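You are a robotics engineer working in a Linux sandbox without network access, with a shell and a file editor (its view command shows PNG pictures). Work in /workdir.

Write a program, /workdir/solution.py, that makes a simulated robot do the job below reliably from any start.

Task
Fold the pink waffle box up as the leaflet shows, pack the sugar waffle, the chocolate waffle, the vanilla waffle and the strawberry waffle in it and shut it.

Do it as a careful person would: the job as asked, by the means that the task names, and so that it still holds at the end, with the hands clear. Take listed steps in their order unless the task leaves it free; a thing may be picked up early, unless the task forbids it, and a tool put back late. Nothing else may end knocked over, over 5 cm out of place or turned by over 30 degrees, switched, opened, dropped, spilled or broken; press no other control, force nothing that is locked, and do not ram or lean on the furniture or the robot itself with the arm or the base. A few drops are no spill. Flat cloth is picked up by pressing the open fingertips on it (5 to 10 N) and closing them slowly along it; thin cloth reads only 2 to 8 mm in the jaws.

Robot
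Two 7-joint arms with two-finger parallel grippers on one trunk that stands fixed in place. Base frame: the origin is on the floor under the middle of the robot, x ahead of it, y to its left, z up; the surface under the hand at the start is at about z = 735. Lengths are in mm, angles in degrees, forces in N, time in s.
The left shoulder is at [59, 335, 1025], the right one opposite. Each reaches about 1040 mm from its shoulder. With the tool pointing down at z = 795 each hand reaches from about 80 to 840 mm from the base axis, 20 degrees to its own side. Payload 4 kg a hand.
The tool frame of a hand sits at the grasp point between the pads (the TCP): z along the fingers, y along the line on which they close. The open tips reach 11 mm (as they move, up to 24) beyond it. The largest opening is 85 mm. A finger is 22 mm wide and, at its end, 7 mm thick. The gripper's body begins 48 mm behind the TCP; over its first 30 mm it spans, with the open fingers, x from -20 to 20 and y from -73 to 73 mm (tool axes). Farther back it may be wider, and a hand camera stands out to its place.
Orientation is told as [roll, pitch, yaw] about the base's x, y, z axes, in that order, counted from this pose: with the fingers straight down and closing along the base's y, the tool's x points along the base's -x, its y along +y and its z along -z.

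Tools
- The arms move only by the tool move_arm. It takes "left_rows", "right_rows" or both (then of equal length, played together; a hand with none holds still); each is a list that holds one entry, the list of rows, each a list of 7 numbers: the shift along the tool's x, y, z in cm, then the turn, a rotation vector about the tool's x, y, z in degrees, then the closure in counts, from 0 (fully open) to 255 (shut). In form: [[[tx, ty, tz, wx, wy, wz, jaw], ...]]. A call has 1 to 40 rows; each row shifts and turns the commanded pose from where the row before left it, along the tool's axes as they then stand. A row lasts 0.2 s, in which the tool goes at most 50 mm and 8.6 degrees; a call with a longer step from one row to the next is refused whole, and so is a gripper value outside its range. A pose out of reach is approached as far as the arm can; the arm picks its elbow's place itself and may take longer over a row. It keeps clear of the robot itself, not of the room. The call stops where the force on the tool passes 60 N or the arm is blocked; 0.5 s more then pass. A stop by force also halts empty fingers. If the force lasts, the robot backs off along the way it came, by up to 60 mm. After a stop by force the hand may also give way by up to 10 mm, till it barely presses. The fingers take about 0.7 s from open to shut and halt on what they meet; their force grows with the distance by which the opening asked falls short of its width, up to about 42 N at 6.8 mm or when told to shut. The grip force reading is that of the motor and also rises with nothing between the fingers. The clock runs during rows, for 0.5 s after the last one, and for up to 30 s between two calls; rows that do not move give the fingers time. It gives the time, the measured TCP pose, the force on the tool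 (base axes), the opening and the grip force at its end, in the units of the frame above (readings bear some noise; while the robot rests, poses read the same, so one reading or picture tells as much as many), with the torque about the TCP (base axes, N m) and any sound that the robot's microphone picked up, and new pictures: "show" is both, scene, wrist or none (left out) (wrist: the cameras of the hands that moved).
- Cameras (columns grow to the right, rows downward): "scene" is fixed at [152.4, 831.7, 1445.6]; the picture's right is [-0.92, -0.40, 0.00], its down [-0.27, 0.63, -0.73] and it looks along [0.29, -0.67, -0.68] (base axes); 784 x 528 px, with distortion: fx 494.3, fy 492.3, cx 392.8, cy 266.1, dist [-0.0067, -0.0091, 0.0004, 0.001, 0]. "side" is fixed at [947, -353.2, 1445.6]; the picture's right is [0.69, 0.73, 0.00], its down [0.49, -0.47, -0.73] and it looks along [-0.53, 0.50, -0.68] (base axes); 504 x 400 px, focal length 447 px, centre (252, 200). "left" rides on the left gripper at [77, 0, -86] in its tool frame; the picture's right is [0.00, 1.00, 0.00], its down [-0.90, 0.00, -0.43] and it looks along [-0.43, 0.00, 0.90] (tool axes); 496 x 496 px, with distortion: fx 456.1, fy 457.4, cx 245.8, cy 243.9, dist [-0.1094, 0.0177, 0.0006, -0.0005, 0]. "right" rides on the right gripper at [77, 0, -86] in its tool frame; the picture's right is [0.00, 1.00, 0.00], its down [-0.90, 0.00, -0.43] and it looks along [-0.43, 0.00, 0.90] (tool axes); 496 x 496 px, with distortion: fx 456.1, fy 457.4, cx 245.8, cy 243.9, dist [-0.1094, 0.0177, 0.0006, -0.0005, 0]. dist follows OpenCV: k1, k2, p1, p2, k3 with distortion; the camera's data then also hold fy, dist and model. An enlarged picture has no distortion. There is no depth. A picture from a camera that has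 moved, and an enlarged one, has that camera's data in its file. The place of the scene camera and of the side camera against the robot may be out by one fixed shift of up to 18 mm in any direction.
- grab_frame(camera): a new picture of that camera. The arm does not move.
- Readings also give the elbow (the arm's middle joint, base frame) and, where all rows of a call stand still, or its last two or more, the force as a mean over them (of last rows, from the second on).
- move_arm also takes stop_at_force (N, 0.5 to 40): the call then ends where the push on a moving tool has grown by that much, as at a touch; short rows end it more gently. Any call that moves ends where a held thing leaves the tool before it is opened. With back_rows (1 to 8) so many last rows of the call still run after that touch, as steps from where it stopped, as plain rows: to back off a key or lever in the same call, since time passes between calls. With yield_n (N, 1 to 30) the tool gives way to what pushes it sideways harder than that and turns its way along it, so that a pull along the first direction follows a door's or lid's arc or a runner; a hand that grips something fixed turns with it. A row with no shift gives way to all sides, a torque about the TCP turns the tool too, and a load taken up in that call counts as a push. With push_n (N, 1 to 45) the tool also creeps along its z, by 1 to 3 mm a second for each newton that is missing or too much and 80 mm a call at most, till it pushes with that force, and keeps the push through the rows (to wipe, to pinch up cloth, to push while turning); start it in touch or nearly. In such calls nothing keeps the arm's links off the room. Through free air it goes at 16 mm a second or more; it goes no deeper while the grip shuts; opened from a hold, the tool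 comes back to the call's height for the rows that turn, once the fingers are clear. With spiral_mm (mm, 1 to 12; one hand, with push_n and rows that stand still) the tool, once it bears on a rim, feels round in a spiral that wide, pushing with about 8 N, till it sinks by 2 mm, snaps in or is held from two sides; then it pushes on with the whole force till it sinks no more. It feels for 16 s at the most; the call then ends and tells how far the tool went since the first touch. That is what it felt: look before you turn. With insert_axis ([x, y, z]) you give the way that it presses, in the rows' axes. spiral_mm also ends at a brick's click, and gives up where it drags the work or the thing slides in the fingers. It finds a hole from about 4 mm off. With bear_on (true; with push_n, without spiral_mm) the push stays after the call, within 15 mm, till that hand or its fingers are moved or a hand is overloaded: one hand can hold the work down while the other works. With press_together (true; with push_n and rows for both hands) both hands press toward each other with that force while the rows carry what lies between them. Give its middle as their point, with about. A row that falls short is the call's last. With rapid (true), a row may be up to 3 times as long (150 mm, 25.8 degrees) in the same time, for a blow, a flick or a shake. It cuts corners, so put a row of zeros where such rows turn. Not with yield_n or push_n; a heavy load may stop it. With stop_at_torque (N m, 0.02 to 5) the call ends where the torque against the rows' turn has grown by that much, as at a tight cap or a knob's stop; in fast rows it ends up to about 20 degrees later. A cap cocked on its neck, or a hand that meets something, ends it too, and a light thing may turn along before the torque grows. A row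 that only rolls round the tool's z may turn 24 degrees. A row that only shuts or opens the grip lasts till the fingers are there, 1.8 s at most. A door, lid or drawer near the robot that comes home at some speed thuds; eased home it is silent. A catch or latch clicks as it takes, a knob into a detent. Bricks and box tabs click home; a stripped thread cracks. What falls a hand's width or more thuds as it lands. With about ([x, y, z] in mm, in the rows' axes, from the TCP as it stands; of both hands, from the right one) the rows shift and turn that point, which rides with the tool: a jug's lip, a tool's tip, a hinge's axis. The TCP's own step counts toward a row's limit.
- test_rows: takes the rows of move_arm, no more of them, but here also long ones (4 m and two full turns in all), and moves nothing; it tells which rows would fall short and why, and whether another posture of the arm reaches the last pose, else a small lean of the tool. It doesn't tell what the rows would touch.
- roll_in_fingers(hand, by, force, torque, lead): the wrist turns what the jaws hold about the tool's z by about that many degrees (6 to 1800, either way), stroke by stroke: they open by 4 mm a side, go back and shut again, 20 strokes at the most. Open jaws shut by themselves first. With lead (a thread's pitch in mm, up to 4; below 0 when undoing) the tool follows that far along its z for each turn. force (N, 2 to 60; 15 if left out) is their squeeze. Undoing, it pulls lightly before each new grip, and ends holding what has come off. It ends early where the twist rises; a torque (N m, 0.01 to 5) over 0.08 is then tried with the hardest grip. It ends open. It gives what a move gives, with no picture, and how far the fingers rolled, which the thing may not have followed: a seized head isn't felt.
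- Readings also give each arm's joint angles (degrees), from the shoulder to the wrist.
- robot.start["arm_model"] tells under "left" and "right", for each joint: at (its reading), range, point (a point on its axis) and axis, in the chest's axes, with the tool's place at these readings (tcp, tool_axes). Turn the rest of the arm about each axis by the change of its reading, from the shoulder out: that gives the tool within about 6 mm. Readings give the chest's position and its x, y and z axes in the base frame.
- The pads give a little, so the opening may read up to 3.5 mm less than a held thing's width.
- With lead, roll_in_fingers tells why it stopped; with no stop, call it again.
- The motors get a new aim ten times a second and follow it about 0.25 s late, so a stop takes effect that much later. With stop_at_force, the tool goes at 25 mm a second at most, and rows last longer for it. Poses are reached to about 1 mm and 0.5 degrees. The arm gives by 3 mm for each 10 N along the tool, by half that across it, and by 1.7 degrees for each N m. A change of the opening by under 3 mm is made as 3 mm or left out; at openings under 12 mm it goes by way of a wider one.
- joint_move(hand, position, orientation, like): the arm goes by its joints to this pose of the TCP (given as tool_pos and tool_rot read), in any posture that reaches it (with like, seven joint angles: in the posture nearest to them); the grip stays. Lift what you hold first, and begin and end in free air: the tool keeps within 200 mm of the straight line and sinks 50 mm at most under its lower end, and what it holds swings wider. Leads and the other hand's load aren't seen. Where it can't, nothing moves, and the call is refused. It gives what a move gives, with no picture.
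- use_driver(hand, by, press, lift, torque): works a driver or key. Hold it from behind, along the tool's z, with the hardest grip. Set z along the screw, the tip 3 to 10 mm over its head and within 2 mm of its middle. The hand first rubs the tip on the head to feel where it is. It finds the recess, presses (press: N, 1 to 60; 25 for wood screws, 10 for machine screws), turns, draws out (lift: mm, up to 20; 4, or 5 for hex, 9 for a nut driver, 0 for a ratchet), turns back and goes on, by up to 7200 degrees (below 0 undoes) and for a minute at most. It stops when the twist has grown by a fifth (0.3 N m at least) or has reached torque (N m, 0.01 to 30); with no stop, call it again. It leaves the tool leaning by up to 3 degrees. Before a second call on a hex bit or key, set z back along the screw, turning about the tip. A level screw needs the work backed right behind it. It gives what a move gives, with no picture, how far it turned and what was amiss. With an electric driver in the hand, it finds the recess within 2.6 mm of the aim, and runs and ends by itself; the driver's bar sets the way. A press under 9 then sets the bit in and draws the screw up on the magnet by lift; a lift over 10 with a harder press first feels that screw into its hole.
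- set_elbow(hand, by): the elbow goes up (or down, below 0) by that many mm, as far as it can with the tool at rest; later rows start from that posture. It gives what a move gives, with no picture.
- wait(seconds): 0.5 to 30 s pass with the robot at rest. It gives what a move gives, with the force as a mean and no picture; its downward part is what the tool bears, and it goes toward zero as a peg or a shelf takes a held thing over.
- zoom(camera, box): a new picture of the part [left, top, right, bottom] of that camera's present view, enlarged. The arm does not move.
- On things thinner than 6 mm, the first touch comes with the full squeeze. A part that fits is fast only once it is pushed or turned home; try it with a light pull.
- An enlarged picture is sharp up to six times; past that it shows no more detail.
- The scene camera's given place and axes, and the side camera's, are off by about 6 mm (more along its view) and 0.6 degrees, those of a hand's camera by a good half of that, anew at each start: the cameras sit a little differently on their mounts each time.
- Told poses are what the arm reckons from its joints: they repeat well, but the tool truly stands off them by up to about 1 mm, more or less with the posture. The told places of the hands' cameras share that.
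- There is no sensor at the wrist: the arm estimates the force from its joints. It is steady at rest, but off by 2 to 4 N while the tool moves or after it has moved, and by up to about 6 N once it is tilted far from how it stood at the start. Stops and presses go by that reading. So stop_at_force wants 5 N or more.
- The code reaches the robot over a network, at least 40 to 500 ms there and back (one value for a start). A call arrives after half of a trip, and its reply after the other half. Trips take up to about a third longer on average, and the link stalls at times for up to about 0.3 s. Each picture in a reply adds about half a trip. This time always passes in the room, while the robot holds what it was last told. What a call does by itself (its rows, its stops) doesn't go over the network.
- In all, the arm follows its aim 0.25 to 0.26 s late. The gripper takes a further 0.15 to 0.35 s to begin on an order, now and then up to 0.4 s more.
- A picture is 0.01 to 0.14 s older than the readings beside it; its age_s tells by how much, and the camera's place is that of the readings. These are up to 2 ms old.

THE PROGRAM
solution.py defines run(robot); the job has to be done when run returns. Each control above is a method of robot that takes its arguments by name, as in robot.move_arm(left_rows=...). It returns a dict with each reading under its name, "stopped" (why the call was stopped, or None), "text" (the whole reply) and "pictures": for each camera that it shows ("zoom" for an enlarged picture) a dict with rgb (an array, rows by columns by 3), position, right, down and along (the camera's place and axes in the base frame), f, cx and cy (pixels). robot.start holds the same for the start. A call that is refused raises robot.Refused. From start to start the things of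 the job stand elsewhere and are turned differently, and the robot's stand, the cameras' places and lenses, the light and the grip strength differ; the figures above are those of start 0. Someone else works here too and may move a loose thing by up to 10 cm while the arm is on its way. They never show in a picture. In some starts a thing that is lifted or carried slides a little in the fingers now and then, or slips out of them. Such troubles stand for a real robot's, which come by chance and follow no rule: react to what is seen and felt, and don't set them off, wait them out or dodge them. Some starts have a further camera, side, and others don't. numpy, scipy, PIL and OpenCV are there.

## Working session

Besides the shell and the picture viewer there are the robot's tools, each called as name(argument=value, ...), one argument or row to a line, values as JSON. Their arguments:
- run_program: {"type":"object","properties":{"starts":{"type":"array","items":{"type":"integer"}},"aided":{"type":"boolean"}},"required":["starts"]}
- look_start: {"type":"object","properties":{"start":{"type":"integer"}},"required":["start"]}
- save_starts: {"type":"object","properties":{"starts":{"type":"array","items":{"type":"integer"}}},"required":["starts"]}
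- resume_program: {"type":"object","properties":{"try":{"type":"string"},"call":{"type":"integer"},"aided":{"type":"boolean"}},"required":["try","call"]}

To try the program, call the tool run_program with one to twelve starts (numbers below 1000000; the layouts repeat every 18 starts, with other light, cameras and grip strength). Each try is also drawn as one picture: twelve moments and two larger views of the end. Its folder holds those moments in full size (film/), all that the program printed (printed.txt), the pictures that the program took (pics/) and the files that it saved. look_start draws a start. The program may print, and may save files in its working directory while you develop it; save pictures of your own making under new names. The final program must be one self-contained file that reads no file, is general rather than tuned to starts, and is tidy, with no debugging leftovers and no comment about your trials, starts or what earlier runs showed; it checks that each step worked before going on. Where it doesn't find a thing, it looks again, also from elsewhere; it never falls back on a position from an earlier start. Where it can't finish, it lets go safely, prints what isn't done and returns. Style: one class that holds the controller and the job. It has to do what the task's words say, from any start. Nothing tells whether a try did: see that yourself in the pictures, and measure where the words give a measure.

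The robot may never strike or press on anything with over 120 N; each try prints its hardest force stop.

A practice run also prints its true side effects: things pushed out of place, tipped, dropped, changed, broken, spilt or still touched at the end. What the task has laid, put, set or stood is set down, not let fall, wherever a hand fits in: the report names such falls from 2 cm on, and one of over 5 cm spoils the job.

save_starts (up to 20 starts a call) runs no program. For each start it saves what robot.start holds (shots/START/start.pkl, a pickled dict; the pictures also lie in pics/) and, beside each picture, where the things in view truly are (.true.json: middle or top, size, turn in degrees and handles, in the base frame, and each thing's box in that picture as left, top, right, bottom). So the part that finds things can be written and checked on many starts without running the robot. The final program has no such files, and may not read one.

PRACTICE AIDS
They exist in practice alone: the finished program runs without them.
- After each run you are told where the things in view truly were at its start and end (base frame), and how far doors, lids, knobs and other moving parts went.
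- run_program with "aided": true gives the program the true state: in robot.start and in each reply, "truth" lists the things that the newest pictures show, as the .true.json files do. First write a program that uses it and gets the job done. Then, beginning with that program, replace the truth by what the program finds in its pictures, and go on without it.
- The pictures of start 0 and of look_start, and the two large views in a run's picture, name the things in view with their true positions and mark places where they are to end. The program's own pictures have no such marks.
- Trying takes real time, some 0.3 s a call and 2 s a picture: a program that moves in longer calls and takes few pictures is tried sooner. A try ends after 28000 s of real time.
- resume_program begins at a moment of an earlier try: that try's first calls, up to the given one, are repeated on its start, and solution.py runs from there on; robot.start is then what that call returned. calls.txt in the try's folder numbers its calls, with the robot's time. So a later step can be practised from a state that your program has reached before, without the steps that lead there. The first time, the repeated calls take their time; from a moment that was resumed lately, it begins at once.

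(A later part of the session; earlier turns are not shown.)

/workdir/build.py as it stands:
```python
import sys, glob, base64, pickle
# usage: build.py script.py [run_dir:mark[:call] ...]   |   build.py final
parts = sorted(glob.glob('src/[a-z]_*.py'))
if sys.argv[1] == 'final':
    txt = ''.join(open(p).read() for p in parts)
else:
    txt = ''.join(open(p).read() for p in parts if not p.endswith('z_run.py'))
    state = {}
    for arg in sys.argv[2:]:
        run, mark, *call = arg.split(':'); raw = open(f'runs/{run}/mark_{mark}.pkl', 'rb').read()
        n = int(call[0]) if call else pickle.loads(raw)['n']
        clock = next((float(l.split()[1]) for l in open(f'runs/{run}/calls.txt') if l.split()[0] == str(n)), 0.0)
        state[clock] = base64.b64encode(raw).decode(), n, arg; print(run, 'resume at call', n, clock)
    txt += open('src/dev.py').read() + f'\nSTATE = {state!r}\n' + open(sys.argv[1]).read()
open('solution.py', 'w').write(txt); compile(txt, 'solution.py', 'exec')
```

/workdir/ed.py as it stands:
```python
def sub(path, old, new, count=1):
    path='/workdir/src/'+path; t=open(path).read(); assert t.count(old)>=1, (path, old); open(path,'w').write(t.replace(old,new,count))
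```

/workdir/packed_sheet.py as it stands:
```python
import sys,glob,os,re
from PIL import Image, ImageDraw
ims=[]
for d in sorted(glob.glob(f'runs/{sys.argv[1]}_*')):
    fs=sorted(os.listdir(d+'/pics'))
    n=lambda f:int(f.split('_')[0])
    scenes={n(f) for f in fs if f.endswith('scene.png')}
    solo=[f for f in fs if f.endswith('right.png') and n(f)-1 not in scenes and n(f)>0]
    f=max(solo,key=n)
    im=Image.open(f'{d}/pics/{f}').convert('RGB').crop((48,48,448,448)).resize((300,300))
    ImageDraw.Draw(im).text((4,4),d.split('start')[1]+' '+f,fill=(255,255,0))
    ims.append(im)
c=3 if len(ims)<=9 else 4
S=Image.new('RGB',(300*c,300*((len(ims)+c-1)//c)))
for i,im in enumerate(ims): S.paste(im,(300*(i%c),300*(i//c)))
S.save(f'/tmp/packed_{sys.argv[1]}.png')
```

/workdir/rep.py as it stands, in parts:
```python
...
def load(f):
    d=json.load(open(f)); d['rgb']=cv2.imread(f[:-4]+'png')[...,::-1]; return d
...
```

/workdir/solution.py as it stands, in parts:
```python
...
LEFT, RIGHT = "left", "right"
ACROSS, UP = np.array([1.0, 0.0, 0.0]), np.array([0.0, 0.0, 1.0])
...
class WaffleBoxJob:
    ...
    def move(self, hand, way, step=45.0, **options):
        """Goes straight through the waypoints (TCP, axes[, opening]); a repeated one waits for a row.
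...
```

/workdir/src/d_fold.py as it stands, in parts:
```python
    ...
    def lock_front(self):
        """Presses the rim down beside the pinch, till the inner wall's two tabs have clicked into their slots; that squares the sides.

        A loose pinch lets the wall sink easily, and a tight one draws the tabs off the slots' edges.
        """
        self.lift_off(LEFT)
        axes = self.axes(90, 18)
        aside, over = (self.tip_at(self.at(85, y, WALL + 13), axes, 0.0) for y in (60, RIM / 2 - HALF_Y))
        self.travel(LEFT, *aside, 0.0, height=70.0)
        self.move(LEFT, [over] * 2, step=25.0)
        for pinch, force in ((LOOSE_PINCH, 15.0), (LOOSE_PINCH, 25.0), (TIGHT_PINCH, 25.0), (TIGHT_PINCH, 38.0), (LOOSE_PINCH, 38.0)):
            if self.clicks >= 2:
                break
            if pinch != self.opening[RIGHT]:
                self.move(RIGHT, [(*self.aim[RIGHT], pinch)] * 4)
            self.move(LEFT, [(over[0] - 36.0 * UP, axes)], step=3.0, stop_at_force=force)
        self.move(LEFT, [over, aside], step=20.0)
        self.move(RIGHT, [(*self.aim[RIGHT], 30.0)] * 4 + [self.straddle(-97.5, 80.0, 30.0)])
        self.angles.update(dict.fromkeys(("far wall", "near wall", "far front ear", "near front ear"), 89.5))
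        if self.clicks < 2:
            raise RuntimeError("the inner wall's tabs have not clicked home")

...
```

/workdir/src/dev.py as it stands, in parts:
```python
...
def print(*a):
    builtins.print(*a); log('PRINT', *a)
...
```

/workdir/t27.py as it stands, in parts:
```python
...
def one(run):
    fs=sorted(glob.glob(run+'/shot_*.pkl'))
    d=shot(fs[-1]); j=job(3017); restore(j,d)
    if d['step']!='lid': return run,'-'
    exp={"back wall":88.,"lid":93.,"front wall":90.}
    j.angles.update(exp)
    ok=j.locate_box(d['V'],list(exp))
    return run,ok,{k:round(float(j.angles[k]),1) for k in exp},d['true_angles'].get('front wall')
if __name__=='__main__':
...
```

```bash
cd /workdir && python3 - <<'E'
from ed import sub
sub('d_fold.py', '''            if self.clicks >= 2:
                break
            if pinch != self.opening[RIGHT]:
                self.move(RIGHT, [(*self.aim[RIGHT], pinch)] * 4)
            self.move(LEFT, [(over[0] - 36.0 * UP, axes)], step=3.0, stop_at_force=force)
''', '''            if pinch != self.opening[RIGHT]:
                self.move(RIGHT, [(*self.aim[RIGHT], pinch)] * 4)
            self.move(LEFT, [(over[0] - 36.0 * UP, axes)], step=3.0, stop_at_force=force)
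            if self.clicks >= 2:
                break
''')
import pickle,glob
d=pickle.load(open(sorted(glob.glob('runs/044_start114/shot_*.pkl'))[-1],'rb')); print('044_114 true lid', d['true_angles'].get('lid'))
E
python3 build.py final && cp solution.py final_v12.py && rm -rf src_v12 && cp -r src src_v12 && awk 'length>140' solution.py | wc -l; diff final_v11.py solution.py
```

```text
044_114 true lid 94.3
0
42a43,45
> # The openings with which a hand holds the rolled front wall.
> LOOSE_PINCH, TIGHT_PINCH = 8.3, 4.0
> 
625c628
<         """Sets a crease to the angle with which the box covers most pink and least table."""
---
>         """Sets a crease to the angle with which the box covers most pink and least table; the front wall stops at the ears."""
627c630
<         for angle in np.r_[expected, np.arange(0.0, 125.0, 8.0)]:
---
>         for angle in np.r_[expected, np.arange(0.0, 90.0 if crease == "front wall" else 125.0, 8.0)]:
856,857c859,860
<             way = [self.straddle(outer, 8.0, opening) for opening in np.linspace(34, 4, 7)]
<             self.move(hand, way + [self.straddle(outer + 2.0, height, 4.0) for height in (8, 8, 10, 12, 14, 16, 16, 16)])
---
>             way = [self.straddle(outer, 8.0, opening) for opening in np.linspace(34.0, TIGHT_PINCH, 7)]
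>             self.move(hand, way + [self.straddle(outer + 2.0, height, TIGHT_PINCH) for height in (8, 8, 10, 12, 14, 16, 16, 16)])
860c863
<                 self.move(hand, [self.straddle(outer + 2.0, 9.0, 4.0)] * 2 + [self.straddle(outer, 9.0, 8.3)] * 4)
---
>                 self.move(hand, [self.straddle(outer + 2.0, 9.0, TIGHT_PINCH)] * 2 + [self.straddle(outer, 9.0, LOOSE_PINCH)] * 4)
866c869,872
<         """Presses the rim down beside the pinch, till the inner wall's two tabs have clicked into their slots; that squares the sides."""
---
>         """Presses the rim down beside the pinch, till the inner wall's two tabs have clicked into their slots; that squares the sides.
> 
>         A loose pinch lets the wall sink easily, and a tight one draws the tabs off the slots' edges.
>         """
872,874c878,883
<         for force in (15.0, 25.0, 38.0):
<             if self.clicks < 2:
<                 self.move(LEFT, [(over[0] - 36.0 * UP, axes)], step=3.0, stop_at_force=force)
---
>         for pinch, force in ((LOOSE_PINCH, 15.0), (LOOSE_PINCH, 25.0), (TIGHT_PINCH, 25.0), (TIGHT_PINCH, 38.0), (LOOSE_PINCH, 38.0)):
>             if pinch != self.opening[RIGHT]:
>                 self.move(RIGHT, [(*self.aim[RIGHT], pinch)] * 4)
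>             self.move(LEFT, [(over[0] - 36.0 * UP, axes)], step=3.0, stop_at_force=force)
>             if self.clicks >= 2:
>                 break
877a887,888
>         if self.clicks < 2:
>             raise RuntimeError("the inner wall's tabs have not clicked home")
897c908,909
<         self.clicks = 0
---
>         if self.angles["front wall"] < 70.0:
>             self.clicks = 0
1326c1338
<             ("lid", self.shut_lid, {"back wall": (80.0, 88.0, 100.0), "lid": (84.0, 93.0, 130.0)}),
---
>             ("lid", self.shut_lid, {"back wall": (80.0, 88.0, 100.0), "lid": (84.0, 93.0, 130.0), "front wall": (70.0, 90.0, 110.0)}),
```

run_program(
  starts=[7011,7012,7013,7014,7015,7016,7017,7018,7019],
)

```text
start 7011: the program ran to its end; ended at 864 s after 528 calls; force stops 0; side effects: none; picture: runs/119_start7011/film.png
truly, at the start (base frame, mm): pink waffle box middle [389.0, 276.0, 736.0], turned -5.0 degrees; sugar waffle middle [453.0, -194.0, 749.0], turned -25.0 degrees; pink waffle box inside top [389.0, 278.0, 737.0], turned -5.0 degrees; chocolate waffle middle [487.0, -126.0, 749.0], turned -30.0 degrees; vanilla waffle middle [351.0, -143.0, 749.0], turned -28.0 degrees; strawberry waffle middle [385.0, -75.0, 749.0], turned -24.0 degrees; waffle tray middle [419.0, -135.0, 741.0], turned -117.0 degrees; pink waffle box right front ear middle [509.0, 152.0, 736.0], turned to -0.0 degrees (shut 90.0, open 0.0); pink waffle box right side middle [519.0, 264.0, 736.0], turned to 0.0 degrees (shut 90.0, open 0.0); pink waffle box front wall middle [379.0, 167.0, 736.0], turned to -0.0 degrees (shut 90.0, open 0.0); waffle box leaflet middle [736.0, 289.0, 868.0], turned -95.0 degrees; pink waffle box wall top middle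 [376.0, 140.0, 736.0], turned to -0.0 degrees (shut 90.0, open 0.0); pink waffle box inner wall middle [374.0, 113.0, 736.0], turned to -0.0 degrees (shut 90.0, open 0.0); pink waffle box right back ear middle [529.0, 373.0, 736.0], turned to 0.0 degrees (shut 90.0, open 0.0); pink waffle box back wall middle [399.0, 386.0, 736.0], turned to -0.0 degrees (shut 90.0, open 0.0); pink waffle box left front ear middle [249.0, 177.0, 736.0], turned to -0.0 degrees (shut 90.0, open 0.0)
truly, at the end (base frame, mm): pink waffle box middle [485.0, 118.0, 736.0], turned -2.0 degrees; pink waffle box inside top [485.0, 119.0, 737.0], turned -2.0 degrees; pink waffle box wall top middle [482.0, 35.0, 785.0], turned to 84.0 degrees (shut 90.0, open 0.0); pink waffle box front wall middle [481.0, 32.0, 761.0], turned to 89.4 degrees (shut 90.0, open 0.0); pink waffle box inner wall middle [482.0, 38.0, 762.0], turned to 95.1 degrees (shut 90.0, open 0.0); pink waffle box lid flap middle [482.0, 42.0, 758.0], turned to 85.1 degrees (shut 90.0, open 0.0); pink waffle box lid middle [485.0, 124.0, 782.0], turned to 94.7 degrees (shut 90.0, open 0.0); pink waffle box left lid wing middle [383.0, 126.0, 762.0], turned to 90.9 degrees (shut 90.0, open 0.0); pink waffle box right lid wing middle [588.0, 117.0, 762.0], turned to 88.9 degrees (shut 90.0, open 0.0); pink waffle box right side middle [591.0, 113.0, 761.0], turned to 89.9 degrees (shut 90.0, open 0.0); pink waffle box left side middle [379.0, 122.0, 761.0], turned to 89.6 degrees (shut 90.0, open 0.0); pink waffle box back wall middle [489.0, 204.0, 761.0], turned to 87.6 degrees (shut 90.0, open 0.0); waffle tray middle [419.0, -135.0, 741.0], turned -117.0 degrees; waffle box leaflet middle [736.0, 289.0, 868.0], turned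 -95.0 degrees
truly, parts that move: pink waffle box right front ear turns from 90 (shut) to 0 (open) degrees: -0 at the start, -14.8 to 149.3 on the way, 89.6 at the end; pink waffle box right side turns from 90 (shut) to 0 (open) degrees: 0 at the start, 0 to 143 on the way, 89.9 at the end; pink waffle box front wall turns from 90 (shut) to 0 (open) degrees: -0 at the start, -0 to 90.6 on the way, 89.4 at the end; pink waffle box wall top turns from 90 (shut) to 0 (open) degrees: -0 at the start, -0 to 99.4 on the way, 84 at the end; pink waffle box inner wall turns from 90 (shut) to 0 (open) degrees: -0 at the start, -0 to 107.9 on the way, 95.1 at the end; pink waffle box right back ear turns from 90 (shut) to 0 (open) degrees: 0 at the start, -14.8 to 148.5 on the way, 89.4 at the end; pink waffle box back wall turns from 90 (shut) to 0 (open) degrees: -0 at the start, -0.1 to 91 on the way, 87.6 at the end; pink waffle box left front ear turns from 90 (shut) to 0 (open) degrees: -0 at the start, -14.1 to 147.7 on the way, 89.6 at the end
Trying again: the waffle is not where it should be.
The box is folded, packed and shut.

start 7012: the program ran to its end; ended at 967 s after 478 calls; force stops 0; side effects: none; picture: runs/119_start7012/film.png
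truly, at the start (base frame, mm): pink waffle box middle [434.0, 233.0, 736.0], turned 28.0 degrees; sugar waffle middle [489.0, -57.0, 749.0], turned 106.0 degrees; pink waffle box inside top [433.0, 234.0, 737.0], turned 28.0 degrees; chocolate waffle middle [416.0, -76.0, 749.0], turned 101.0 degrees; vanilla waffle middle [517.0, -168.0, 749.0], turned 103.0 degrees; strawberry waffle middle [443.0, -186.0, 749.0], turned 107.0 degrees; pink waffle box right side middle [549.0, 295.0, 736.0], turned to 0.0 degrees (shut 90.0, open 0.0); pink waffle box right back ear middle [496.0, 391.0, 736.0], turned to 0.0 degrees (shut 90.0, open 0.0); waffle tray middle [466.0, -122.0, 741.0], turned 14.0 degrees; pink waffle box right front ear middle [602.0, 196.0, 736.0], turned to -0.0 degrees (shut 90.0, open 0.0); pink waffle box back wall middle [381.0, 329.0, 736.0], turned to -0.0 degrees (shut 90.0, open 0.0); pink waffle box right lid wing middle [436.0, 483.0, 736.0], turned to 0.0 degrees (shut 90.0, open 0.0); pink waffle box front wall middle [486.0, 136.0, 736.0], turned to -0.0 degrees (shut 90.0, open 0.0); waffle box leaflet middle [781.0, 197.0, 868.0], turned -92.0 degrees; pink waffle box wall top middle [499.0, 112.0, 736.0], turned to -0.0 degrees (shut 90.0, open 0.0); pink waffle box lid middle [331.0, 422.0, 736.0], turned to -0.0 degrees (shut 90.0, open 0.0)
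truly, at the end (base frame, mm): pink waffle box inside top [476.0, 133.0, 737.0], turned -3.0 degrees; pink waffle box wall top middle [471.0, 49.0, 785.0], turned to 85.0 degrees (shut 90.0, open 0.0); pink waffle box front wall middle [471.0, 46.0, 761.0], turned to 89.4 degrees (shut 90.0, open 0.0); pink waffle box inner wall middle [471.0, 52.0, 761.0], turned to 94.1 degrees (shut 90.0, open 0.0); pink waffle box lid flap middle [472.0, 56.0, 758.0], turned to 85.1 degrees (shut 90.0, open 0.0); pink waffle box lid middle [476.0, 138.0, 782.0], turned to 94.7 degrees (shut 90.0, open 0.0); pink waffle box left lid wing middle [374.0, 142.0, 762.0], turned to 90.7 degrees (shut 90.0, open 0.0); pink waffle box right lid wing middle [578.0, 130.0, 762.0], turned to 90.4 degrees (shut 90.0, open 0.0); pink waffle box right side middle [582.0, 126.0, 761.0], turned to 90.4 degrees (shut 90.0, open 0.0); pink waffle box left side middle [370.0, 138.0, 761.0], turned to 89.6 degrees (shut 90.0, open 0.0); pink waffle box back wall middle [481.0, 218.0, 761.0], turned to 87.6 degrees (shut 90.0, open 0.0); waffle tray middle [466.0, -122.0, 741.0], turned 14.0 degrees; waffle box leaflet middle [781.0, 197.0, 868.0], turned -92.0 degrees
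truly, parts that move: pink waffle box right side turns from 90 (shut) to 0 (open) degrees: 0 at the start, 0 to 142.1 on the way, 90.4 at the end; pink waffle box right back ear turns from 90 (shut) to 0 (open) degrees: 0 at the start, -13.1 to 151.1 on the way, 89.5 at the end; pink waffle box right front ear turns from 90 (shut) to 0 (open) degrees: -0 at the start, -13.1 to 146.7 on the way, 89.6 at the end; pink waffle box back wall turns from 90 (shut) to 0 (open) degrees: -0 at the start, -0 to 91.1 on the way, 87.6 at the end; pink waffle box right lid wing turns from 90 (shut) to 0 (open) degrees: 0 at the start, 0 to 153.6 on the way, 90.4 at the end; pink waffle box front wall turns from 90 (shut) to 0 (open) degrees: -0 at the start, -0 to 90.9 on the way, 89.4 at the end; pink waffle box wall top turns from 90 (shut) to 0 (open) degrees: -0 at the start, -0 to 99.3 on the way, 85 at the end; pink waffle box lid turns from 90 (shut) to 0 (open) degrees: -0 at the start, -0.8 to 94.7 on the way, 94.7 at the end
The box is folded, packed and shut.

start 7013: the program ran to its end; ended at 1004 s after 496 calls; force stops 0; side effects: none; picture: runs/119_start7013/film.png
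truly, at the start (base frame, mm): pink waffle box middle [405.0, 115.0, 736.0], turned 18.0 degrees; sugar waffle middle [406.0, -247.0, 749.0], turned 75.0 degrees; pink waffle box inside top [404.0, 116.0, 737.0], turned 18.0 degrees; chocolate waffle middle [334.0, -225.0, 749.0], turned 70.0 degrees; vanilla waffle middle [373.0, -356.0, 749.0], turned 72.0 degrees; strawberry waffle middle [300.0, -334.0, 749.0], turned 76.0 degrees; pink waffle box front wall middle [440.0, 10.0, 736.0], turned to -0.0 degrees (shut 90.0, open 0.0); pink waffle box wall top middle [448.0, -15.0, 736.0], turned to -0.0 degrees (shut 90.0, open 0.0); waffle tray middle [353.0, -290.0, 741.0], turned -17.0 degrees; pink waffle box right side middle [529.0, 156.0, 736.0], turned to 0.0 degrees (shut 90.0, open 0.0); pink waffle box right front ear middle [564.0, 50.0, 736.0], turned to -0.0 degrees (shut 90.0, open 0.0); pink waffle box inner wall middle [456.0, -41.0, 736.0], turned to -0.0 degrees (shut 90.0, open 0.0); pink waffle box back wall middle [370.0, 219.0, 736.0], turned to -0.0 degrees (shut 90.0, open 0.0); pink waffle box left side middle [281.0, 74.0, 736.0], turned to 0.0 degrees (shut 90.0, open 0.0); pink waffle box left front ear middle [316.0, -32.0, 736.0], turned to -0.0 degrees (shut 90.0, open 0.0); pink waffle box right back ear middle [494.0, 260.0, 736.0], turned to 0.0 degrees (shut 90.0, open 0.0)
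truly, at the end (base frame, mm): pink waffle box middle [487.0, 49.0, 736.0], turned 0.0 degrees; pink waffle box inside top [487.0, 50.0, 737.0], turned 0.0 degrees; pink waffle box wall top middle [487.0, -34.0, 785.0], turned to 84.2 degrees (shut 90.0, open 0.0); pink waffle box front wall middle [487.0, -37.0, 761.0], turned to 89.4 degrees (shut 90.0, open 0.0); pink waffle box inner wall middle [487.0, -31.0, 762.0], turned to 94.9 degrees (shut 90.0, open 0.0); pink waffle box lid flap middle [487.0, -27.0, 758.0], turned to 85.1 degrees (shut 90.0, open 0.0); pink waffle box lid middle [487.0, 55.0, 782.0], turned to 94.7 degrees (shut 90.0, open 0.0); pink waffle box right lid wing middle [589.0, 53.0, 762.0], turned to 90.3 degrees (shut 90.0, open 0.0); pink waffle box left lid wing middle [385.0, 52.0, 762.0], turned to 91.0 degrees (shut 90.0, open 0.0); pink waffle box right side middle [593.0, 50.0, 761.0], turned to 90.4 degrees (shut 90.0, open 0.0); pink waffle box left side middle [380.0, 48.0, 761.0], turned to 89.6 degrees (shut 90.0, open 0.0); pink waffle box back wall middle [486.0, 136.0, 761.0], turned to 87.6 degrees (shut 90.0, open 0.0); waffle box leaflet middle [731.0, -22.0, 868.0], turned -93.0 degrees; waffle tray middle [353.0, -290.0, 741.0], turned -17.0 degrees
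truly, parts that move: pink waffle box front wall turns from 90 (shut) to 0 (open) degrees: -0 at the start, -0 to 90.8 on the way, 89.4 at the end; pink waffle box wall top turns from 90 (shut) to 0 (open) degrees: -0 at the start, -0 to 98.9 on the way, 84.2 at the end; pink waffle box right side turns from 90 (shut) to 0 (open) degrees: 0 at the start, 0 to 142.9 on the way, 90.4 at the end; pink waffle box right front ear turns from 90 (shut) to 0 (open) degrees: -0 at the start, -14.7 to 147.2 on the way, 89.6 at the end; pink waffle box inner wall turns from 90 (shut) to 0 (open) degrees: -0 at the start, -0 to 108.5 on the way, 94.9 at the end; pink waffle box back wall turns from 90 (shut) to 0 (open) degrees: -0 at the start, -0.3 to 91.2 on the way, 87.6 at the end; pink waffle box left side turns from 90 (shut) to 0 (open) degrees: 0 at the start, 0 to 143.4 on the way, 89.6 at the end; pink waffle box left front ear turns from 90 (shut) to 0 (open) degrees: -0 at the start, -17 to 149.6 on the way, 89.6 at the end
Trying again: a waffle has slipped out of the fingers.
The box is folded, packed and shut.

start 7014: the program ran to its end; ended at 922 s after 536 calls; force stops 0; side effects: none; picture: runs/119_start7014/film.png
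truly, at the start (base frame, mm): pink waffle box middle [400.0, 214.0, 736.0], turned -14.0 degrees; sugar waffle middle [506.0, -126.0, 749.0], turned 74.0 degrees; pink waffle box inside top [401.0, 215.0, 737.0], turned -14.0 degrees; chocolate waffle middle [433.0, -102.0, 749.0], turned 69.0 degrees; vanilla waffle middle [471.0, -234.0, 749.0], turned 71.0 degrees; strawberry waffle middle [398.0, -211.0, 749.0], turned 75.0 degrees; waffle tray middle [452.0, -168.0, 741.0], turned -18.0 degrees; pink waffle box front wall middle [374.0, 107.0, 736.0], turned to -0.0 degrees (shut 90.0, open 0.0); pink waffle box wall top middle [367.0, 81.0, 736.0], turned to -0.0 degrees (shut 90.0, open 0.0); pink waffle box right side middle [527.0, 182.0, 736.0], turned to 0.0 degrees (shut 90.0, open 0.0); pink waffle box right front ear middle [500.0, 74.0, 736.0], turned to -0.0 degrees (shut 90.0, open 0.0); pink waffle box inner wall middle [361.0, 55.0, 736.0], turned to -0.0 degrees (shut 90.0, open 0.0); pink waffle box back wall middle [427.0, 321.0, 736.0], turned to -0.0 degrees (shut 90.0, open 0.0); pink waffle box right back ear middle [553.0, 289.0, 736.0], turned to 0.0 degrees (shut 90.0, open 0.0); pink waffle box left side middle [273.0, 245.0, 736.0], turned to 0.0 degrees (shut 90.0, open 0.0); pink waffle box left front ear middle [247.0, 136.0, 736.0], turned to -0.0 degrees (shut 90.0, open 0.0)
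truly, at the end (base frame, mm): pink waffle box inside top [494.0, 91.0, 737.0], turned 1.0 degrees; pink waffle box wall top middle [495.0, 6.0, 785.0], turned to 84.7 degrees (shut 90.0, open 0.0); pink waffle box front wall middle [496.0, 3.0, 761.0], turned to 89.4 degrees (shut 90.0, open 0.0); pink waffle box inner wall middle [495.0, 9.0, 761.0], turned to 94.5 degrees (shut 90.0, open 0.0); pink waffle box lid flap middle [495.0, 13.0, 758.0], turned to 85.2 degrees (shut 90.0, open 0.0); pink waffle box lid middle [494.0, 95.0, 782.0], turned to 94.6 degrees (shut 90.0, open 0.0); pink waffle box left lid wing middle [392.0, 91.0, 762.0], turned to 91.8 degrees (shut 90.0, open 0.0); pink waffle box right lid wing middle [595.0, 95.0, 762.0], turned to 91.9 degrees (shut 90.0, open 0.0); pink waffle box left side middle [388.0, 87.0, 761.0], turned to 91.1 degrees (shut 90.0, open 0.0); pink waffle box right side middle [599.0, 91.0, 761.0], turned to 91.2 degrees (shut 90.0, open 0.0); pink waffle box back wall middle [492.0, 176.0, 761.0], turned to 87.6 degrees (shut 90.0, open 0.0); waffle tray middle [452.0, -168.0, 741.0], turned -18.0 degrees; waffle box leaflet middle [794.0, 257.0, 868.0], turned -83.0 degrees
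truly, parts that move: pink waffle box front wall turns from 90 (shut) to 0 (open) degrees: -0 at the start, -0 to 90.5 on the way, 89.4 at the end; pink waffle box wall top turns from 90 (shut) to 0 (open) degrees: -0 at the start, -0 to 99.6 on the way, 84.7 at the end; pink waffle box right side turns from 90 (shut) to 0 (open) degrees: 0 at the start, 0 to 142.2 on the way, 91.2 at the end; pink waffle box right front ear turns from 90 (shut) to 0 (open) degrees: -0 at the start, -13.3 to 145 on the way, 89.6 at the end; pink waffle box inner wall turns from 90 (shut) to 0 (open) degrees: -0 at the start, -0 to 108.2 on the way, 94.5 at the end; pink waffle box back wall turns from 90 (shut) to 0 (open) degrees: -0 at the start, -0.1 to 90.8 on the way, 87.6 at the end; pink waffle box right back ear turns from 90 (shut) to 0 (open) degrees: 0 at the start, -13.3 to 148.1 on the way, 89.4 at the end; pink waffle box left side turns from 90 (shut) to 0 (open) degrees: 0 at the start, 0 to 144 on the way, 91.1 at the end
The box is folded, packed and shut.

start 7015: the program ran to its end; ended at 766 s after 463 calls; force stops 0; side effects: none; picture: runs/119_start7015/film.png
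truly, at the start (base frame, mm): pink waffle box middle [428.0, 208.0, 736.0], turned 12.0 degrees; sugar waffle middle [447.0, -195.0, 749.0], turned -66.0 degrees; pink waffle box inside top [428.0, 209.0, 737.0], turned 12.0 degrees; chocolate waffle middle [517.0, -167.0, 749.0], turned -71.0 degrees; vanilla waffle middle [405.0, -89.0, 749.0], turned -69.0 degrees; strawberry waffle middle [475.0, -61.0, 749.0], turned -65.0 degrees; pink waffle box right side middle [556.0, 235.0, 736.0], turned to 0.0 degrees (shut 90.0, open 0.0); pink waffle box right back ear middle [533.0, 342.0, 736.0], turned to 0.0 degrees (shut 90.0, open 0.0); pink waffle box back wall middle [406.0, 316.0, 736.0], turned to -0.0 degrees (shut 90.0, open 0.0); pink waffle box right front ear middle [579.0, 125.0, 736.0], turned to -0.0 degrees (shut 90.0, open 0.0); pink waffle box front wall middle [451.0, 100.0, 736.0], turned to -0.0 degrees (shut 90.0, open 0.0); pink waffle box wall top middle [457.0, 74.0, 736.0], turned to -0.0 degrees (shut 90.0, open 0.0); waffle tray middle [461.0, -128.0, 741.0], turned -158.0 degrees; pink waffle box inner wall middle [462.0, 48.0, 736.0], turned to -0.0 degrees (shut 90.0, open 0.0); pink waffle box left side middle [301.0, 181.0, 736.0], turned to 0.0 degrees (shut 90.0, open 0.0); pink waffle box right lid wing middle [502.0, 447.0, 736.0], turned to 0.0 degrees (shut 90.0, open 0.0)
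truly, at the end (base frame, mm): pink waffle box middle [481.0, 121.0, 736.0], turned 1.0 degrees; pink waffle box inside top [481.0, 122.0, 737.0], turned 1.0 degrees; pink waffle box wall top middle [482.0, 38.0, 785.0], turned to 84.5 degrees (shut 90.0, open 0.0); pink waffle box front wall middle [482.0, 35.0, 761.0], turned to 89.4 degrees (shut 90.0, open 0.0); pink waffle box inner wall middle [482.0, 41.0, 761.0], turned to 94.6 degrees (shut 90.0, open 0.0); pink waffle box lid flap middle [482.0, 45.0, 758.0], turned to 85.1 degrees (shut 90.0, open 0.0); pink waffle box lid middle [481.0, 127.0, 782.0], turned to 94.6 degrees (shut 90.0, open 0.0); pink waffle box left lid wing middle [380.0, 124.0, 762.0], turned to 92.1 degrees (shut 90.0, open 0.0); pink waffle box right lid wing middle [583.0, 125.0, 762.0], turned to 89.9 degrees (shut 90.0, open 0.0); pink waffle box left side middle [375.0, 120.0, 761.0], turned to 89.6 degrees (shut 90.0, open 0.0); pink waffle box right side middle [587.0, 122.0, 761.0], turned to 90.2 degrees (shut 90.0, open 0.0); pink waffle box back wall middle [480.0, 207.0, 761.0], turned to 87.6 degrees (shut 90.0, open 0.0); waffle tray middle [461.0, -128.0, 741.0], turned -158.0 degrees; waffle box leaflet middle [786.0, 79.0, 868.0], turned -86.0 degrees
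truly, parts that move: pink waffle box right side turns from 90 (shut) to 0 (open) degrees: 0 at the start, 0 to 141.2 on the way, 90.2 at the end; pink waffle box right back ear turns from 90 (shut) to 0 (open) degrees: 0 at the start, -11.2 to 149.3 on the way, 89.5 at the end; pink waffle box back wall turns from 90 (shut) to 0 (open) degrees: -0 at the start, -0 to 91 on the way, 87.6 at the end; pink waffle box right front ear turns from 90 (shut) to 0 (open) degrees: -0 at the start, -11.2 to 147.2 on the way, 89.6 at the end; pink waffle box front wall turns from 90 (shut) to 0 (open) degrees: -0 at the start, -0 to 90.5 on the way, 89.4 at the end; pink waffle box wall top turns from 90 (shut) to 0 (open) degrees: -0 at the start, -0 to 99.2 on the way, 84.5 at the end; pink waffle box inner wall turns from 90 (shut) to 0 (open) degrees: -0 at the start, -0 to 108.5 on the way, 94.6 at the end; pink waffle box left side turns from 90 (shut) to 0 (open) degrees: 0 at the start, 0 to 141.7 on the way, 89.6 at the end
The box is folded, packed and shut.

start 7016: the program ran to its end; ended at 962 s after 515 calls; force stops 0; side effects: none; picture: runs/119_start7016/film.png
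truly, at the start (base frame, mm): pink waffle box middle [424.0, 200.0, 736.0], turned -26.0 degrees; sugar waffle middle [478.0, -133.0, 749.0], turned 70.0 degrees; pink waffle box inside top [424.0, 202.0, 737.0], turned -26.0 degrees; chocolate waffle middle [408.0, -105.0, 749.0], turned 65.0 degrees; vanilla waffle middle [435.0, -239.0, 749.0], turned 67.0 degrees; strawberry waffle middle [365.0, -210.0, 749.0], turned 71.0 degrees; waffle tray middle [422.0, -172.0, 741.0], turned -22.0 degrees; pink waffle box back wall middle [471.0, 299.0, 736.0], turned to -0.0 degrees (shut 90.0, open 0.0); pink waffle box right back ear middle [588.0, 242.0, 736.0], turned to 0.0 degrees (shut 90.0, open 0.0); pink waffle box right side middle [541.0, 144.0, 736.0], turned to 0.0 degrees (shut 90.0, open 0.0); pink waffle box lid middle [517.0, 395.0, 736.0], turned to 0.0 degrees (shut 90.0, open 0.0); pink waffle box left back ear middle [353.0, 355.0, 736.0], turned to 0.0 degrees (shut 90.0, open 0.0); pink waffle box right lid wing middle [628.0, 345.0, 736.0], turned to 0.0 degrees (shut 90.0, open 0.0); pink waffle box front wall middle [376.0, 101.0, 736.0], turned to -0.0 degrees (shut 90.0, open 0.0); pink waffle box left side middle [306.0, 257.0, 736.0], turned to 0.0 degrees (shut 90.0, open 0.0); pink waffle box right front ear middle [493.0, 43.0, 736.0], turned to -0.0 degrees (shut 90.0, open 0.0)
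truly, at the end (base frame, mm): pink waffle box inside top [498.0, 96.0, 737.0], turned -1.0 degrees; pink waffle box wall top middle [497.0, 12.0, 785.0], turned to 84.3 degrees (shut 90.0, open 0.0); pink waffle box front wall middle [497.0, 9.0, 761.0], turned to 89.4 degrees (shut 90.0, open 0.0); pink waffle box inner wall middle [498.0, 15.0, 762.0], turned to 94.8 degrees (shut 90.0, open 0.0); pink waffle box lid flap middle [498.0, 19.0, 758.0], turned to 85.1 degrees (shut 90.0, open 0.0); pink waffle box lid middle [498.0, 101.0, 782.0], turned to 94.7 degrees (shut 90.0, open 0.0); pink waffle box left lid wing middle [396.0, 100.0, 762.0], turned to 90.7 degrees (shut 90.0, open 0.0); pink waffle box back wall middle [499.0, 182.0, 761.0], turned to 87.6 degrees (shut 90.0, open 0.0); pink waffle box right lid wing middle [601.0, 98.0, 762.0], turned to 89.6 degrees (shut 90.0, open 0.0); pink waffle box left side middle [392.0, 96.0, 761.0], turned to 89.6 degrees (shut 90.0, open 0.0); pink waffle box right side middle [604.0, 94.0, 761.0], turned to 90.5 degrees (shut 90.0, open 0.0); waffle tray middle [421.0, -172.0, 741.0], turned -22.0 degrees; waffle box leaflet middle [783.0, 144.0, 868.0], turned -79.0 degrees
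truly, parts that move: pink waffle box back wall turns from 90 (shut) to 0 (open) degrees: -0 at the start, -5.1 to 91.2 on the way, 87.6 at the end; pink waffle box right back ear turns from 90 (shut) to 0 (open) degrees: 0 at the start, -10.2 to 147.8 on the way, 89.5 at the end; pink waffle box right side turns from 90 (shut) to 0 (open) degrees: 0 at the start, 0 to 140.7 on the way, 90.5 at the end; pink waffle box lid turns from 90 (shut) to 0 (open) degrees: 0 at the start, -0.8 to 94.7 on the way, 94.7 at the end; pink waffle box left back ear turns from 90 (shut) to 0 (open) degrees: 0 at the start, -14.7 to 148.2 on the way, 89.5 at the end; pink waffle box right lid wing turns from 90 (shut) to 0 (open) degrees: 0 at the start, 0 to 152.3 on the way, 89.6 at the end; pink waffle box front wall turns from 90 (shut) to 0 (open) degrees: -0 at the start, -0 to 91.1 on the way, 89.4 at the end; pink waffle box left side turns from 90 (shut) to 0 (open) degrees: 0 at the start, 0 to 142.9 on the way, 89.6 at the end
The box is folded, packed and shut.

start 7017: the program ran to its end; ended at 906 s after 479 calls; force stops 0; side effects: none; picture: runs/119_start7017/film.png
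truly, at the start (base frame, mm): pink waffle box middle [418.0, 73.0, 736.0], turned -7.0 degrees; sugar waffle middle [403.0, -232.0, 749.0], turned 115.0 degrees; pink waffle box inside top [419.0, 74.0, 737.0], turned -7.0 degrees; chocolate waffle middle [333.0, -261.0, 749.0], turned 110.0 degrees; vanilla waffle middle [448.0, -337.0, 749.0], turned 112.0 degrees; strawberry waffle middle [378.0, -366.0, 749.0], turned 116.0 degrees; pink waffle box right side middle [548.0, 57.0, 736.0], turned to 0.0 degrees (shut 90.0, open 0.0); pink waffle box front wall middle [405.0, -37.0, 736.0], turned to -0.0 degrees (shut 90.0, open 0.0); pink waffle box wall top middle [402.0, -64.0, 736.0], turned to -0.0 degrees (shut 90.0, open 0.0); pink waffle box back wall middle [432.0, 182.0, 736.0], turned to -0.0 degrees (shut 90.0, open 0.0); pink waffle box right front ear middle [534.0, -55.0, 736.0], turned to -0.0 degrees (shut 90.0, open 0.0); pink waffle box right back ear middle [561.0, 165.0, 736.0], turned to 0.0 degrees (shut 90.0, open 0.0); pink waffle box inner wall middle [398.0, -90.0, 736.0], turned to -0.0 degrees (shut 90.0, open 0.0); pink waffle box left side middle [289.0, 89.0, 736.0], turned to 0.0 degrees (shut 90.0, open 0.0); pink waffle box left front ear middle [275.0, -22.0, 736.0], turned to -0.0 degrees (shut 90.0, open 0.0); pink waffle box left back ear middle [303.0, 197.0, 736.0], turned to 0.0 degrees (shut 90.0, open 0.0)
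truly, at the end (base frame, mm): pink waffle box middle [491.0, 48.0, 736.0], turned 1.0 degrees; pink waffle box inside top [491.0, 49.0, 737.0], turned 1.0 degrees; pink waffle box wall top middle [492.0, -35.0, 785.0], turned to 84.6 degrees (shut 90.0, open 0.0); pink waffle box front wall middle [492.0, -38.0, 761.0], turned to 89.4 degrees (shut 90.0, open 0.0); pink waffle box inner wall middle [492.0, -32.0, 761.0], turned to 94.6 degrees (shut 90.0, open 0.0); pink waffle box lid flap middle [492.0, -28.0, 758.0], turned to 85.1 degrees (shut 90.0, open 0.0); pink waffle box lid middle [491.0, 54.0, 782.0], turned to 94.7 degrees (shut 90.0, open 0.0); pink waffle box right lid wing middle [593.0, 53.0, 762.0], turned to 90.1 degrees (shut 90.0, open 0.0); pink waffle box left lid wing middle [389.0, 50.0, 762.0], turned to 90.4 degrees (shut 90.0, open 0.0); pink waffle box right side middle [597.0, 49.0, 761.0], turned to 90.3 degrees (shut 90.0, open 0.0); pink waffle box left side middle [384.0, 46.0, 761.0], turned to 89.6 degrees (shut 90.0, open 0.0); pink waffle box back wall middle [490.0, 134.0, 761.0], turned to 87.6 degrees (shut 90.0, open 0.0); waffle tray middle [391.0, -299.0, 741.0], turned 23.0 degrees; waffle box leaflet middle [797.0, 46.0, 868.0], turned -108.0 degrees
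truly, parts that move: pink waffle box right side turns from 90 (shut) to 0 (open) degrees: 0 at the start, 0 to 141.9 on the way, 90.3 at the end; pink waffle box front wall turns from 90 (shut) to 0 (open) degrees: -0 at the start, -0 to 90.7 on the way, 89.4 at the end; pink waffle box wall top turns from 90 (shut) to 0 (open) degrees: -0 at the start, -0 to 99.8 on the way, 84.6 at the end; pink waffle box back wall turns from 90 (shut) to 0 (open) degrees: -0 at the start, -6.6 to 90.9 on the way, 87.6 at the end; pink waffle box right front ear turns from 90 (shut) to 0 (open) degrees: -0 at the start, -12.5 to 145.6 on the way, 89.6 at the end; pink waffle box right back ear turns from 90 (shut) to 0 (open) degrees: 0 at the start, -12.5 to 149.8 on the way, 89.5 at the end; pink waffle box inner wall turns from 90 (shut) to 0 (open) degrees: -0 at the start, -0 to 107.9 on the way, 94.6 at the end; pink waffle box left side turns from 90 (shut) to 0 (open) degrees: 0 at the start, 0 to 144.8 on the way, 89.6 at the end
The box is folded, packed and shut.

start 7018: the program ran to its end; ended at 868 s after 463 calls; force stops 0; side effects: none; picture: runs/119_start7018/film.png
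truly, at the start (base frame, mm): pink waffle box middle [450.0, 180.0, 736.0], turned -34.0 degrees; sugar waffle middle [415.0, -139.0, 749.0], turned -167.0 degrees; pink waffle box inside top [451.0, 182.0, 737.0], turned -34.0 degrees; chocolate waffle middle [430.0, -213.0, 749.0], turned -172.0 degrees; vanilla waffle middle [527.0, -117.0, 749.0], turned -170.0 degrees; strawberry waffle middle [542.0, -191.0, 749.0], turned -166.0 degrees; pink waffle box right side middle [559.0, 107.0, 736.0], turned to 0.0 degrees (shut 90.0, open 0.0); pink waffle box right back ear middle [620.0, 198.0, 736.0], turned to 0.0 degrees (shut 90.0, open 0.0); pink waffle box back wall middle [512.0, 271.0, 736.0], turned to -0.0 degrees (shut 90.0, open 0.0); waffle tray middle [478.0, -165.0, 741.0], turned 101.0 degrees; pink waffle box right front ear middle [496.0, 15.0, 736.0], turned to -0.0 degrees (shut 90.0, open 0.0); pink waffle box front wall middle [389.0, 89.0, 736.0], turned to -0.0 degrees (shut 90.0, open 0.0); pink waffle box wall top middle [373.0, 67.0, 736.0], turned to -0.0 degrees (shut 90.0, open 0.0); pink waffle box inner wall middle [359.0, 45.0, 736.0], turned to -0.0 degrees (shut 90.0, open 0.0); pink waffle box left side middle [342.0, 254.0, 736.0], turned to 0.0 degrees (shut 90.0, open 0.0); pink waffle box right lid wing middle [674.0, 294.0, 736.0], turned to 0.0 degrees (shut 90.0, open 0.0)
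truly, at the end (base frame, mm): pink waffle box middle [488.0, 58.0, 736.0], turned 0.0 degrees; pink waffle box inside top [488.0, 59.0, 737.0], turned 0.0 degrees; pink waffle box wall top middle [488.0, -25.0, 785.0], turned to 85.2 degrees (shut 90.0, open 0.0); pink waffle box front wall middle [488.0, -28.0, 761.0], turned to 89.4 degrees (shut 90.0, open 0.0); pink waffle box inner wall middle [488.0, -22.0, 761.0], turned to 93.9 degrees (shut 90.0, open 0.0); pink waffle box lid flap middle [488.0, -18.0, 758.0], turned to 85.1 degrees (shut 90.0, open 0.0); pink waffle box lid middle [488.0, 64.0, 782.0], turned to 94.7 degrees (shut 90.0, open 0.0); waffle tray middle [478.0, -165.0, 741.0], turned 101.0 degrees; pink waffle box left lid wing middle [385.0, 62.0, 762.0], turned to 88.6 degrees (shut 90.0, open 0.0); pink waffle box right lid wing middle [591.0, 61.0, 762.0], turned to 89.5 degrees (shut 90.0, open 0.0); pink waffle box left side middle [382.0, 59.0, 761.0], turned to 89.6 degrees (shut 90.0, open 0.0); pink waffle box right side middle [594.0, 57.0, 761.0], turned to 89.9 degrees (shut 90.0, open 0.0); pink waffle box back wall middle [489.0, 145.0, 761.0], turned to 87.6 degrees (shut 90.0, open 0.0); waffle box leaflet middle [833.0, 124.0, 868.0], turned -92.0 degrees
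truly, parts that move: pink waffle box right side turns from 90 (shut) to 0 (open) degrees: 0 at the start, 0 to 139.7 on the way, 89.9 at the end; pink waffle box right back ear turns from 90 (shut) to 0 (open) degrees: 0 at the start, -8.2 to 148.4 on the way, 89.4 at the end; pink waffle box back wall turns from 90 (shut) to 0 (open) degrees: -0 at the start, -0.1 to 91 on the way, 87.6 at the end; pink waffle box right front ear turns from 90 (shut) to 0 (open) degrees: -0 at the start, -8.2 to 146.7 on the way, 89.6 at the end; pink waffle box front wall turns from 90 (shut) to 0 (open) degrees: -0 at the start, -0 to 90.6 on the way, 89.4 at the end; pink waffle box wall top turns from 90 (shut) to 0 (open) degrees: -0 at the start, -0 to 99.9 on the way, 85.2 at the end; pink waffle box inner wall turns from 90 (shut) to 0 (open) degrees: -0 at the start, -0 to 108 on the way, 93.9 at the end; pink waffle box left side turns from 90 (shut) to 0 (open) degrees: 0 at the start, 0 to 142.7 on the way, 89.6 at the end
The box is folded, packed and shut.

start 7019: the program ran to its end; ended at 774 s after 487 calls; force stops 0; side effects: none; picture: runs/119_start7019/film.png
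truly, at the start (base frame, mm): pink waffle box middle [367.0, 151.0, 736.0], turned -17.0 degrees; sugar waffle middle [414.0, -273.0, 749.0], turned -31.0 degrees; pink waffle box inside top [367.0, 153.0, 737.0], turned -17.0 degrees; chocolate waffle middle [455.0, -210.0, 749.0], turned -36.0 degrees; vanilla waffle middle [318.0, -211.0, 749.0], turned -34.0 degrees; strawberry waffle middle [360.0, -147.0, 749.0], turned -30.0 degrees; waffle tray middle [387.0, -210.0, 741.0], turned -123.0 degrees; pink waffle box right side middle [492.0, 113.0, 736.0], turned to 0.0 degrees (shut 90.0, open 0.0); pink waffle box right front ear middle [459.0, 6.0, 736.0], turned to -0.0 degrees (shut 90.0, open 0.0); pink waffle box front wall middle [335.0, 46.0, 736.0], turned to -0.0 degrees (shut 90.0, open 0.0); pink waffle box right back ear middle [523.0, 218.0, 736.0], turned to 0.0 degrees (shut 90.0, open 0.0); pink waffle box wall top middle [327.0, 20.0, 736.0], turned to -0.0 degrees (shut 90.0, open 0.0); pink waffle box back wall middle [399.0, 257.0, 736.0], turned to -0.0 degrees (shut 90.0, open 0.0); pink waffle box inner wall middle [319.0, -5.0, 736.0], turned to -0.0 degrees (shut 90.0, open 0.0); waffle box leaflet middle [735.0, 184.0, 868.0], turned -79.0 degrees; pink waffle box left side middle [242.0, 189.0, 736.0], turned to 0.0 degrees (shut 90.0, open 0.0)
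truly, at the end (base frame, mm): pink waffle box inside top [479.0, 56.0, 737.0], turned 0.0 degrees; pink waffle box wall top middle [480.0, -29.0, 785.0], turned to 84.1 degrees (shut 90.0, open 0.0); pink waffle box front wall middle [480.0, -31.0, 761.0], turned to 89.4 degrees (shut 90.0, open 0.0); pink waffle box inner wall middle [480.0, -25.0, 762.0], turned to 95.0 degrees (shut 90.0, open 0.0); pink waffle box lid flap middle [480.0, -21.0, 758.0], turned to 85.1 degrees (shut 90.0, open 0.0); pink waffle box lid middle [479.0, 61.0, 782.0], turned to 94.7 degrees (shut 90.0, open 0.0); pink waffle box right lid wing middle [582.0, 59.0, 762.0], turned to 90.0 degrees (shut 90.0, open 0.0); pink waffle box back wall middle [479.0, 141.0, 761.0], turned to 87.6 degrees (shut 90.0, open 0.0); pink waffle box left lid wing middle [376.0, 58.0, 762.0], turned to 88.3 degrees (shut 90.0, open 0.0); pink waffle box right side middle [586.0, 55.0, 761.0], turned to 90.0 degrees (shut 90.0, open 0.0); pink waffle box left side middle [373.0, 54.0, 761.0], turned to 89.6 degrees (shut 90.0, open 0.0); waffle tray middle [387.0, -210.0, 741.0], turned -123.0 degrees; waffle box leaflet middle [735.0, 184.0, 868.0], turned -79.0 degrees
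truly, parts that move: pink waffle box right side turns from 90 (shut) to 0 (open) degrees: 0 at the start, 0 to 141.5 on the way, 90 at the end; pink waffle box right front ear turns from 90 (shut) to 0 (open) degrees: -0 at the start, -11.7 to 145.5 on the way, 89.6 at the end; pink waffle box front wall turns from 90 (shut) to 0 (open) degrees: -0 at the start, -0 to 90.5 on the way, 89.4 at the end; pink waffle box right back ear turns from 90 (shut) to 0 (open) degrees: 0 at the start, -11.7 to 146.3 on the way, 89.4 at the end; pink waffle box wall top turns from 90 (shut) to 0 (open) degrees: -0 at the start, -0 to 99.3 on the way, 84.1 at the end; pink waffle box back wall turns from 90 (shut) to 0 (open) degrees: -0 at the start, -0.1 to 90.7 on the way, 87.6 at the end; pink waffle box inner wall turns from 90 (shut) to 0 (open) degrees: -0 at the start, -0 to 108.5 on the way, 95 at the end; pink waffle box left side turns from 90 (shut) to 0 (open) degrees: 0 at the start, 0 to 141.6 on the way, 89.6 at the end
The box is folded, packed and shut.
```

```bash
cd /workdir && python3 packed_sheet.py 119; cat > sig.py <<'E'
import glob,sys
for d in sorted(glob.glob(f'runs/{sys.argv[1]}_*')):
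    L=[l.split() for l in open(d+'/calls.txt')]
    k=[x[3] for x in L]; t=[float(x[1]) for x in L]; out=[]; last=0
    for i,x in enumerate(k):
        if x=='wait':
            dt=t[i]-t[i-1]; n=min((14,4.5,2,8,7,6,.5),key=lambda v:abs(dt-v-.75))
            out.append({14:'W',4.5:'e',2:'F',8:'B',7:'w',6:'L',.5:'g'}[n]+str(i-last)); last=i
    print(d[-4:],' '.join(out),len(L)-last)
E
python3 sig.py 119; python3 sig.py 113
```

```text
7011 W32 W41 e23 e4 e38 e4 F40 B30 w43 w43 w28 g37 g47 g3 g27 g27 L53 8
7012 W32 W40 e24 e4 e38 e4 F26 B31 w43 w27 w28 g36 g27 g27 g27 g3 L53 8
7013 W32 W40 e23 e4 e24 e4 F26 B31 w28 w43 w27 g37 g27 g7 g29 g27 g27 L52 8
7014 W32 W40 e23 e4 e23 e4 F25 B30 w42 w27 w28 g37 g28 g27 g27 L55 L40 L36 8
7015 W32 W40 e24 e4 e23 e4 F25 B31 w43 w26 w27 g36 g28 g27 g3 g3 g27 L52 8
7016 W33 W40 e24 e4 e39 e23 e4 F26 B30 w43 w42 w27 g37 g27 g28 g27 L53 8
7017 W32 W40 e23 e4 e24 e23 e4 F25 B30 w43 w27 w27 g36 g27 g27 g27 L52 8
7018 W33 W41 e23 e4 e23 e4 F26 B31 w43 w28 w27 g36 g27 g27 g27 L55 8
7019 W33 W41 e23 e4 e23 e4 F25 B30 w43 w28 w28 g52 g29 g31 g28 g4 L53 8
7002 W33 W40 e23 e4 e23 e4 F25 B31 w43 w27 w27 g36 g27 g27 g28 L53 8
7003 W32 W40 e24 e4 e24 e4 F25 B31 w28 w42 w27 g36 g27 g27 g27 L55 8
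7004 W32 W40 e39 e4 e23 e4 F26 B30 w43 w42 w27 g37 g27 g27 g27 L52 8
7005 W33 W40 e23 e4 e38 e4 F26 B45 w43 w28 w28 g37 g27 g27 g27 L53 8
7006 W32 W41 e23 e4 e23 e4 F26 B30 w43 w28 w27 g36 g27 g47 g27 L52 8
7007 W32 W40 e23 e4 e23 e4 F25 B30 w28 w43 w28 g36 g27 g28 g7 g26 g27 L52 8
7008 W32 W40 e23 e4 e23 e4 F26 B31 w43 w27 w27 g36 g3 g27 g3 g27 g27 g3 g3 L55 8
7009 W32 W40 e24 e4 e23 e4 F26 B32 w43 w27 w27 g36 g27 g6 g26 g27 g28 L53 8
7010 W32 W40 e23 e4 e23 e4 F41 B30 w43 w27 w28 g36 g27 g27 g27 L52 8
```

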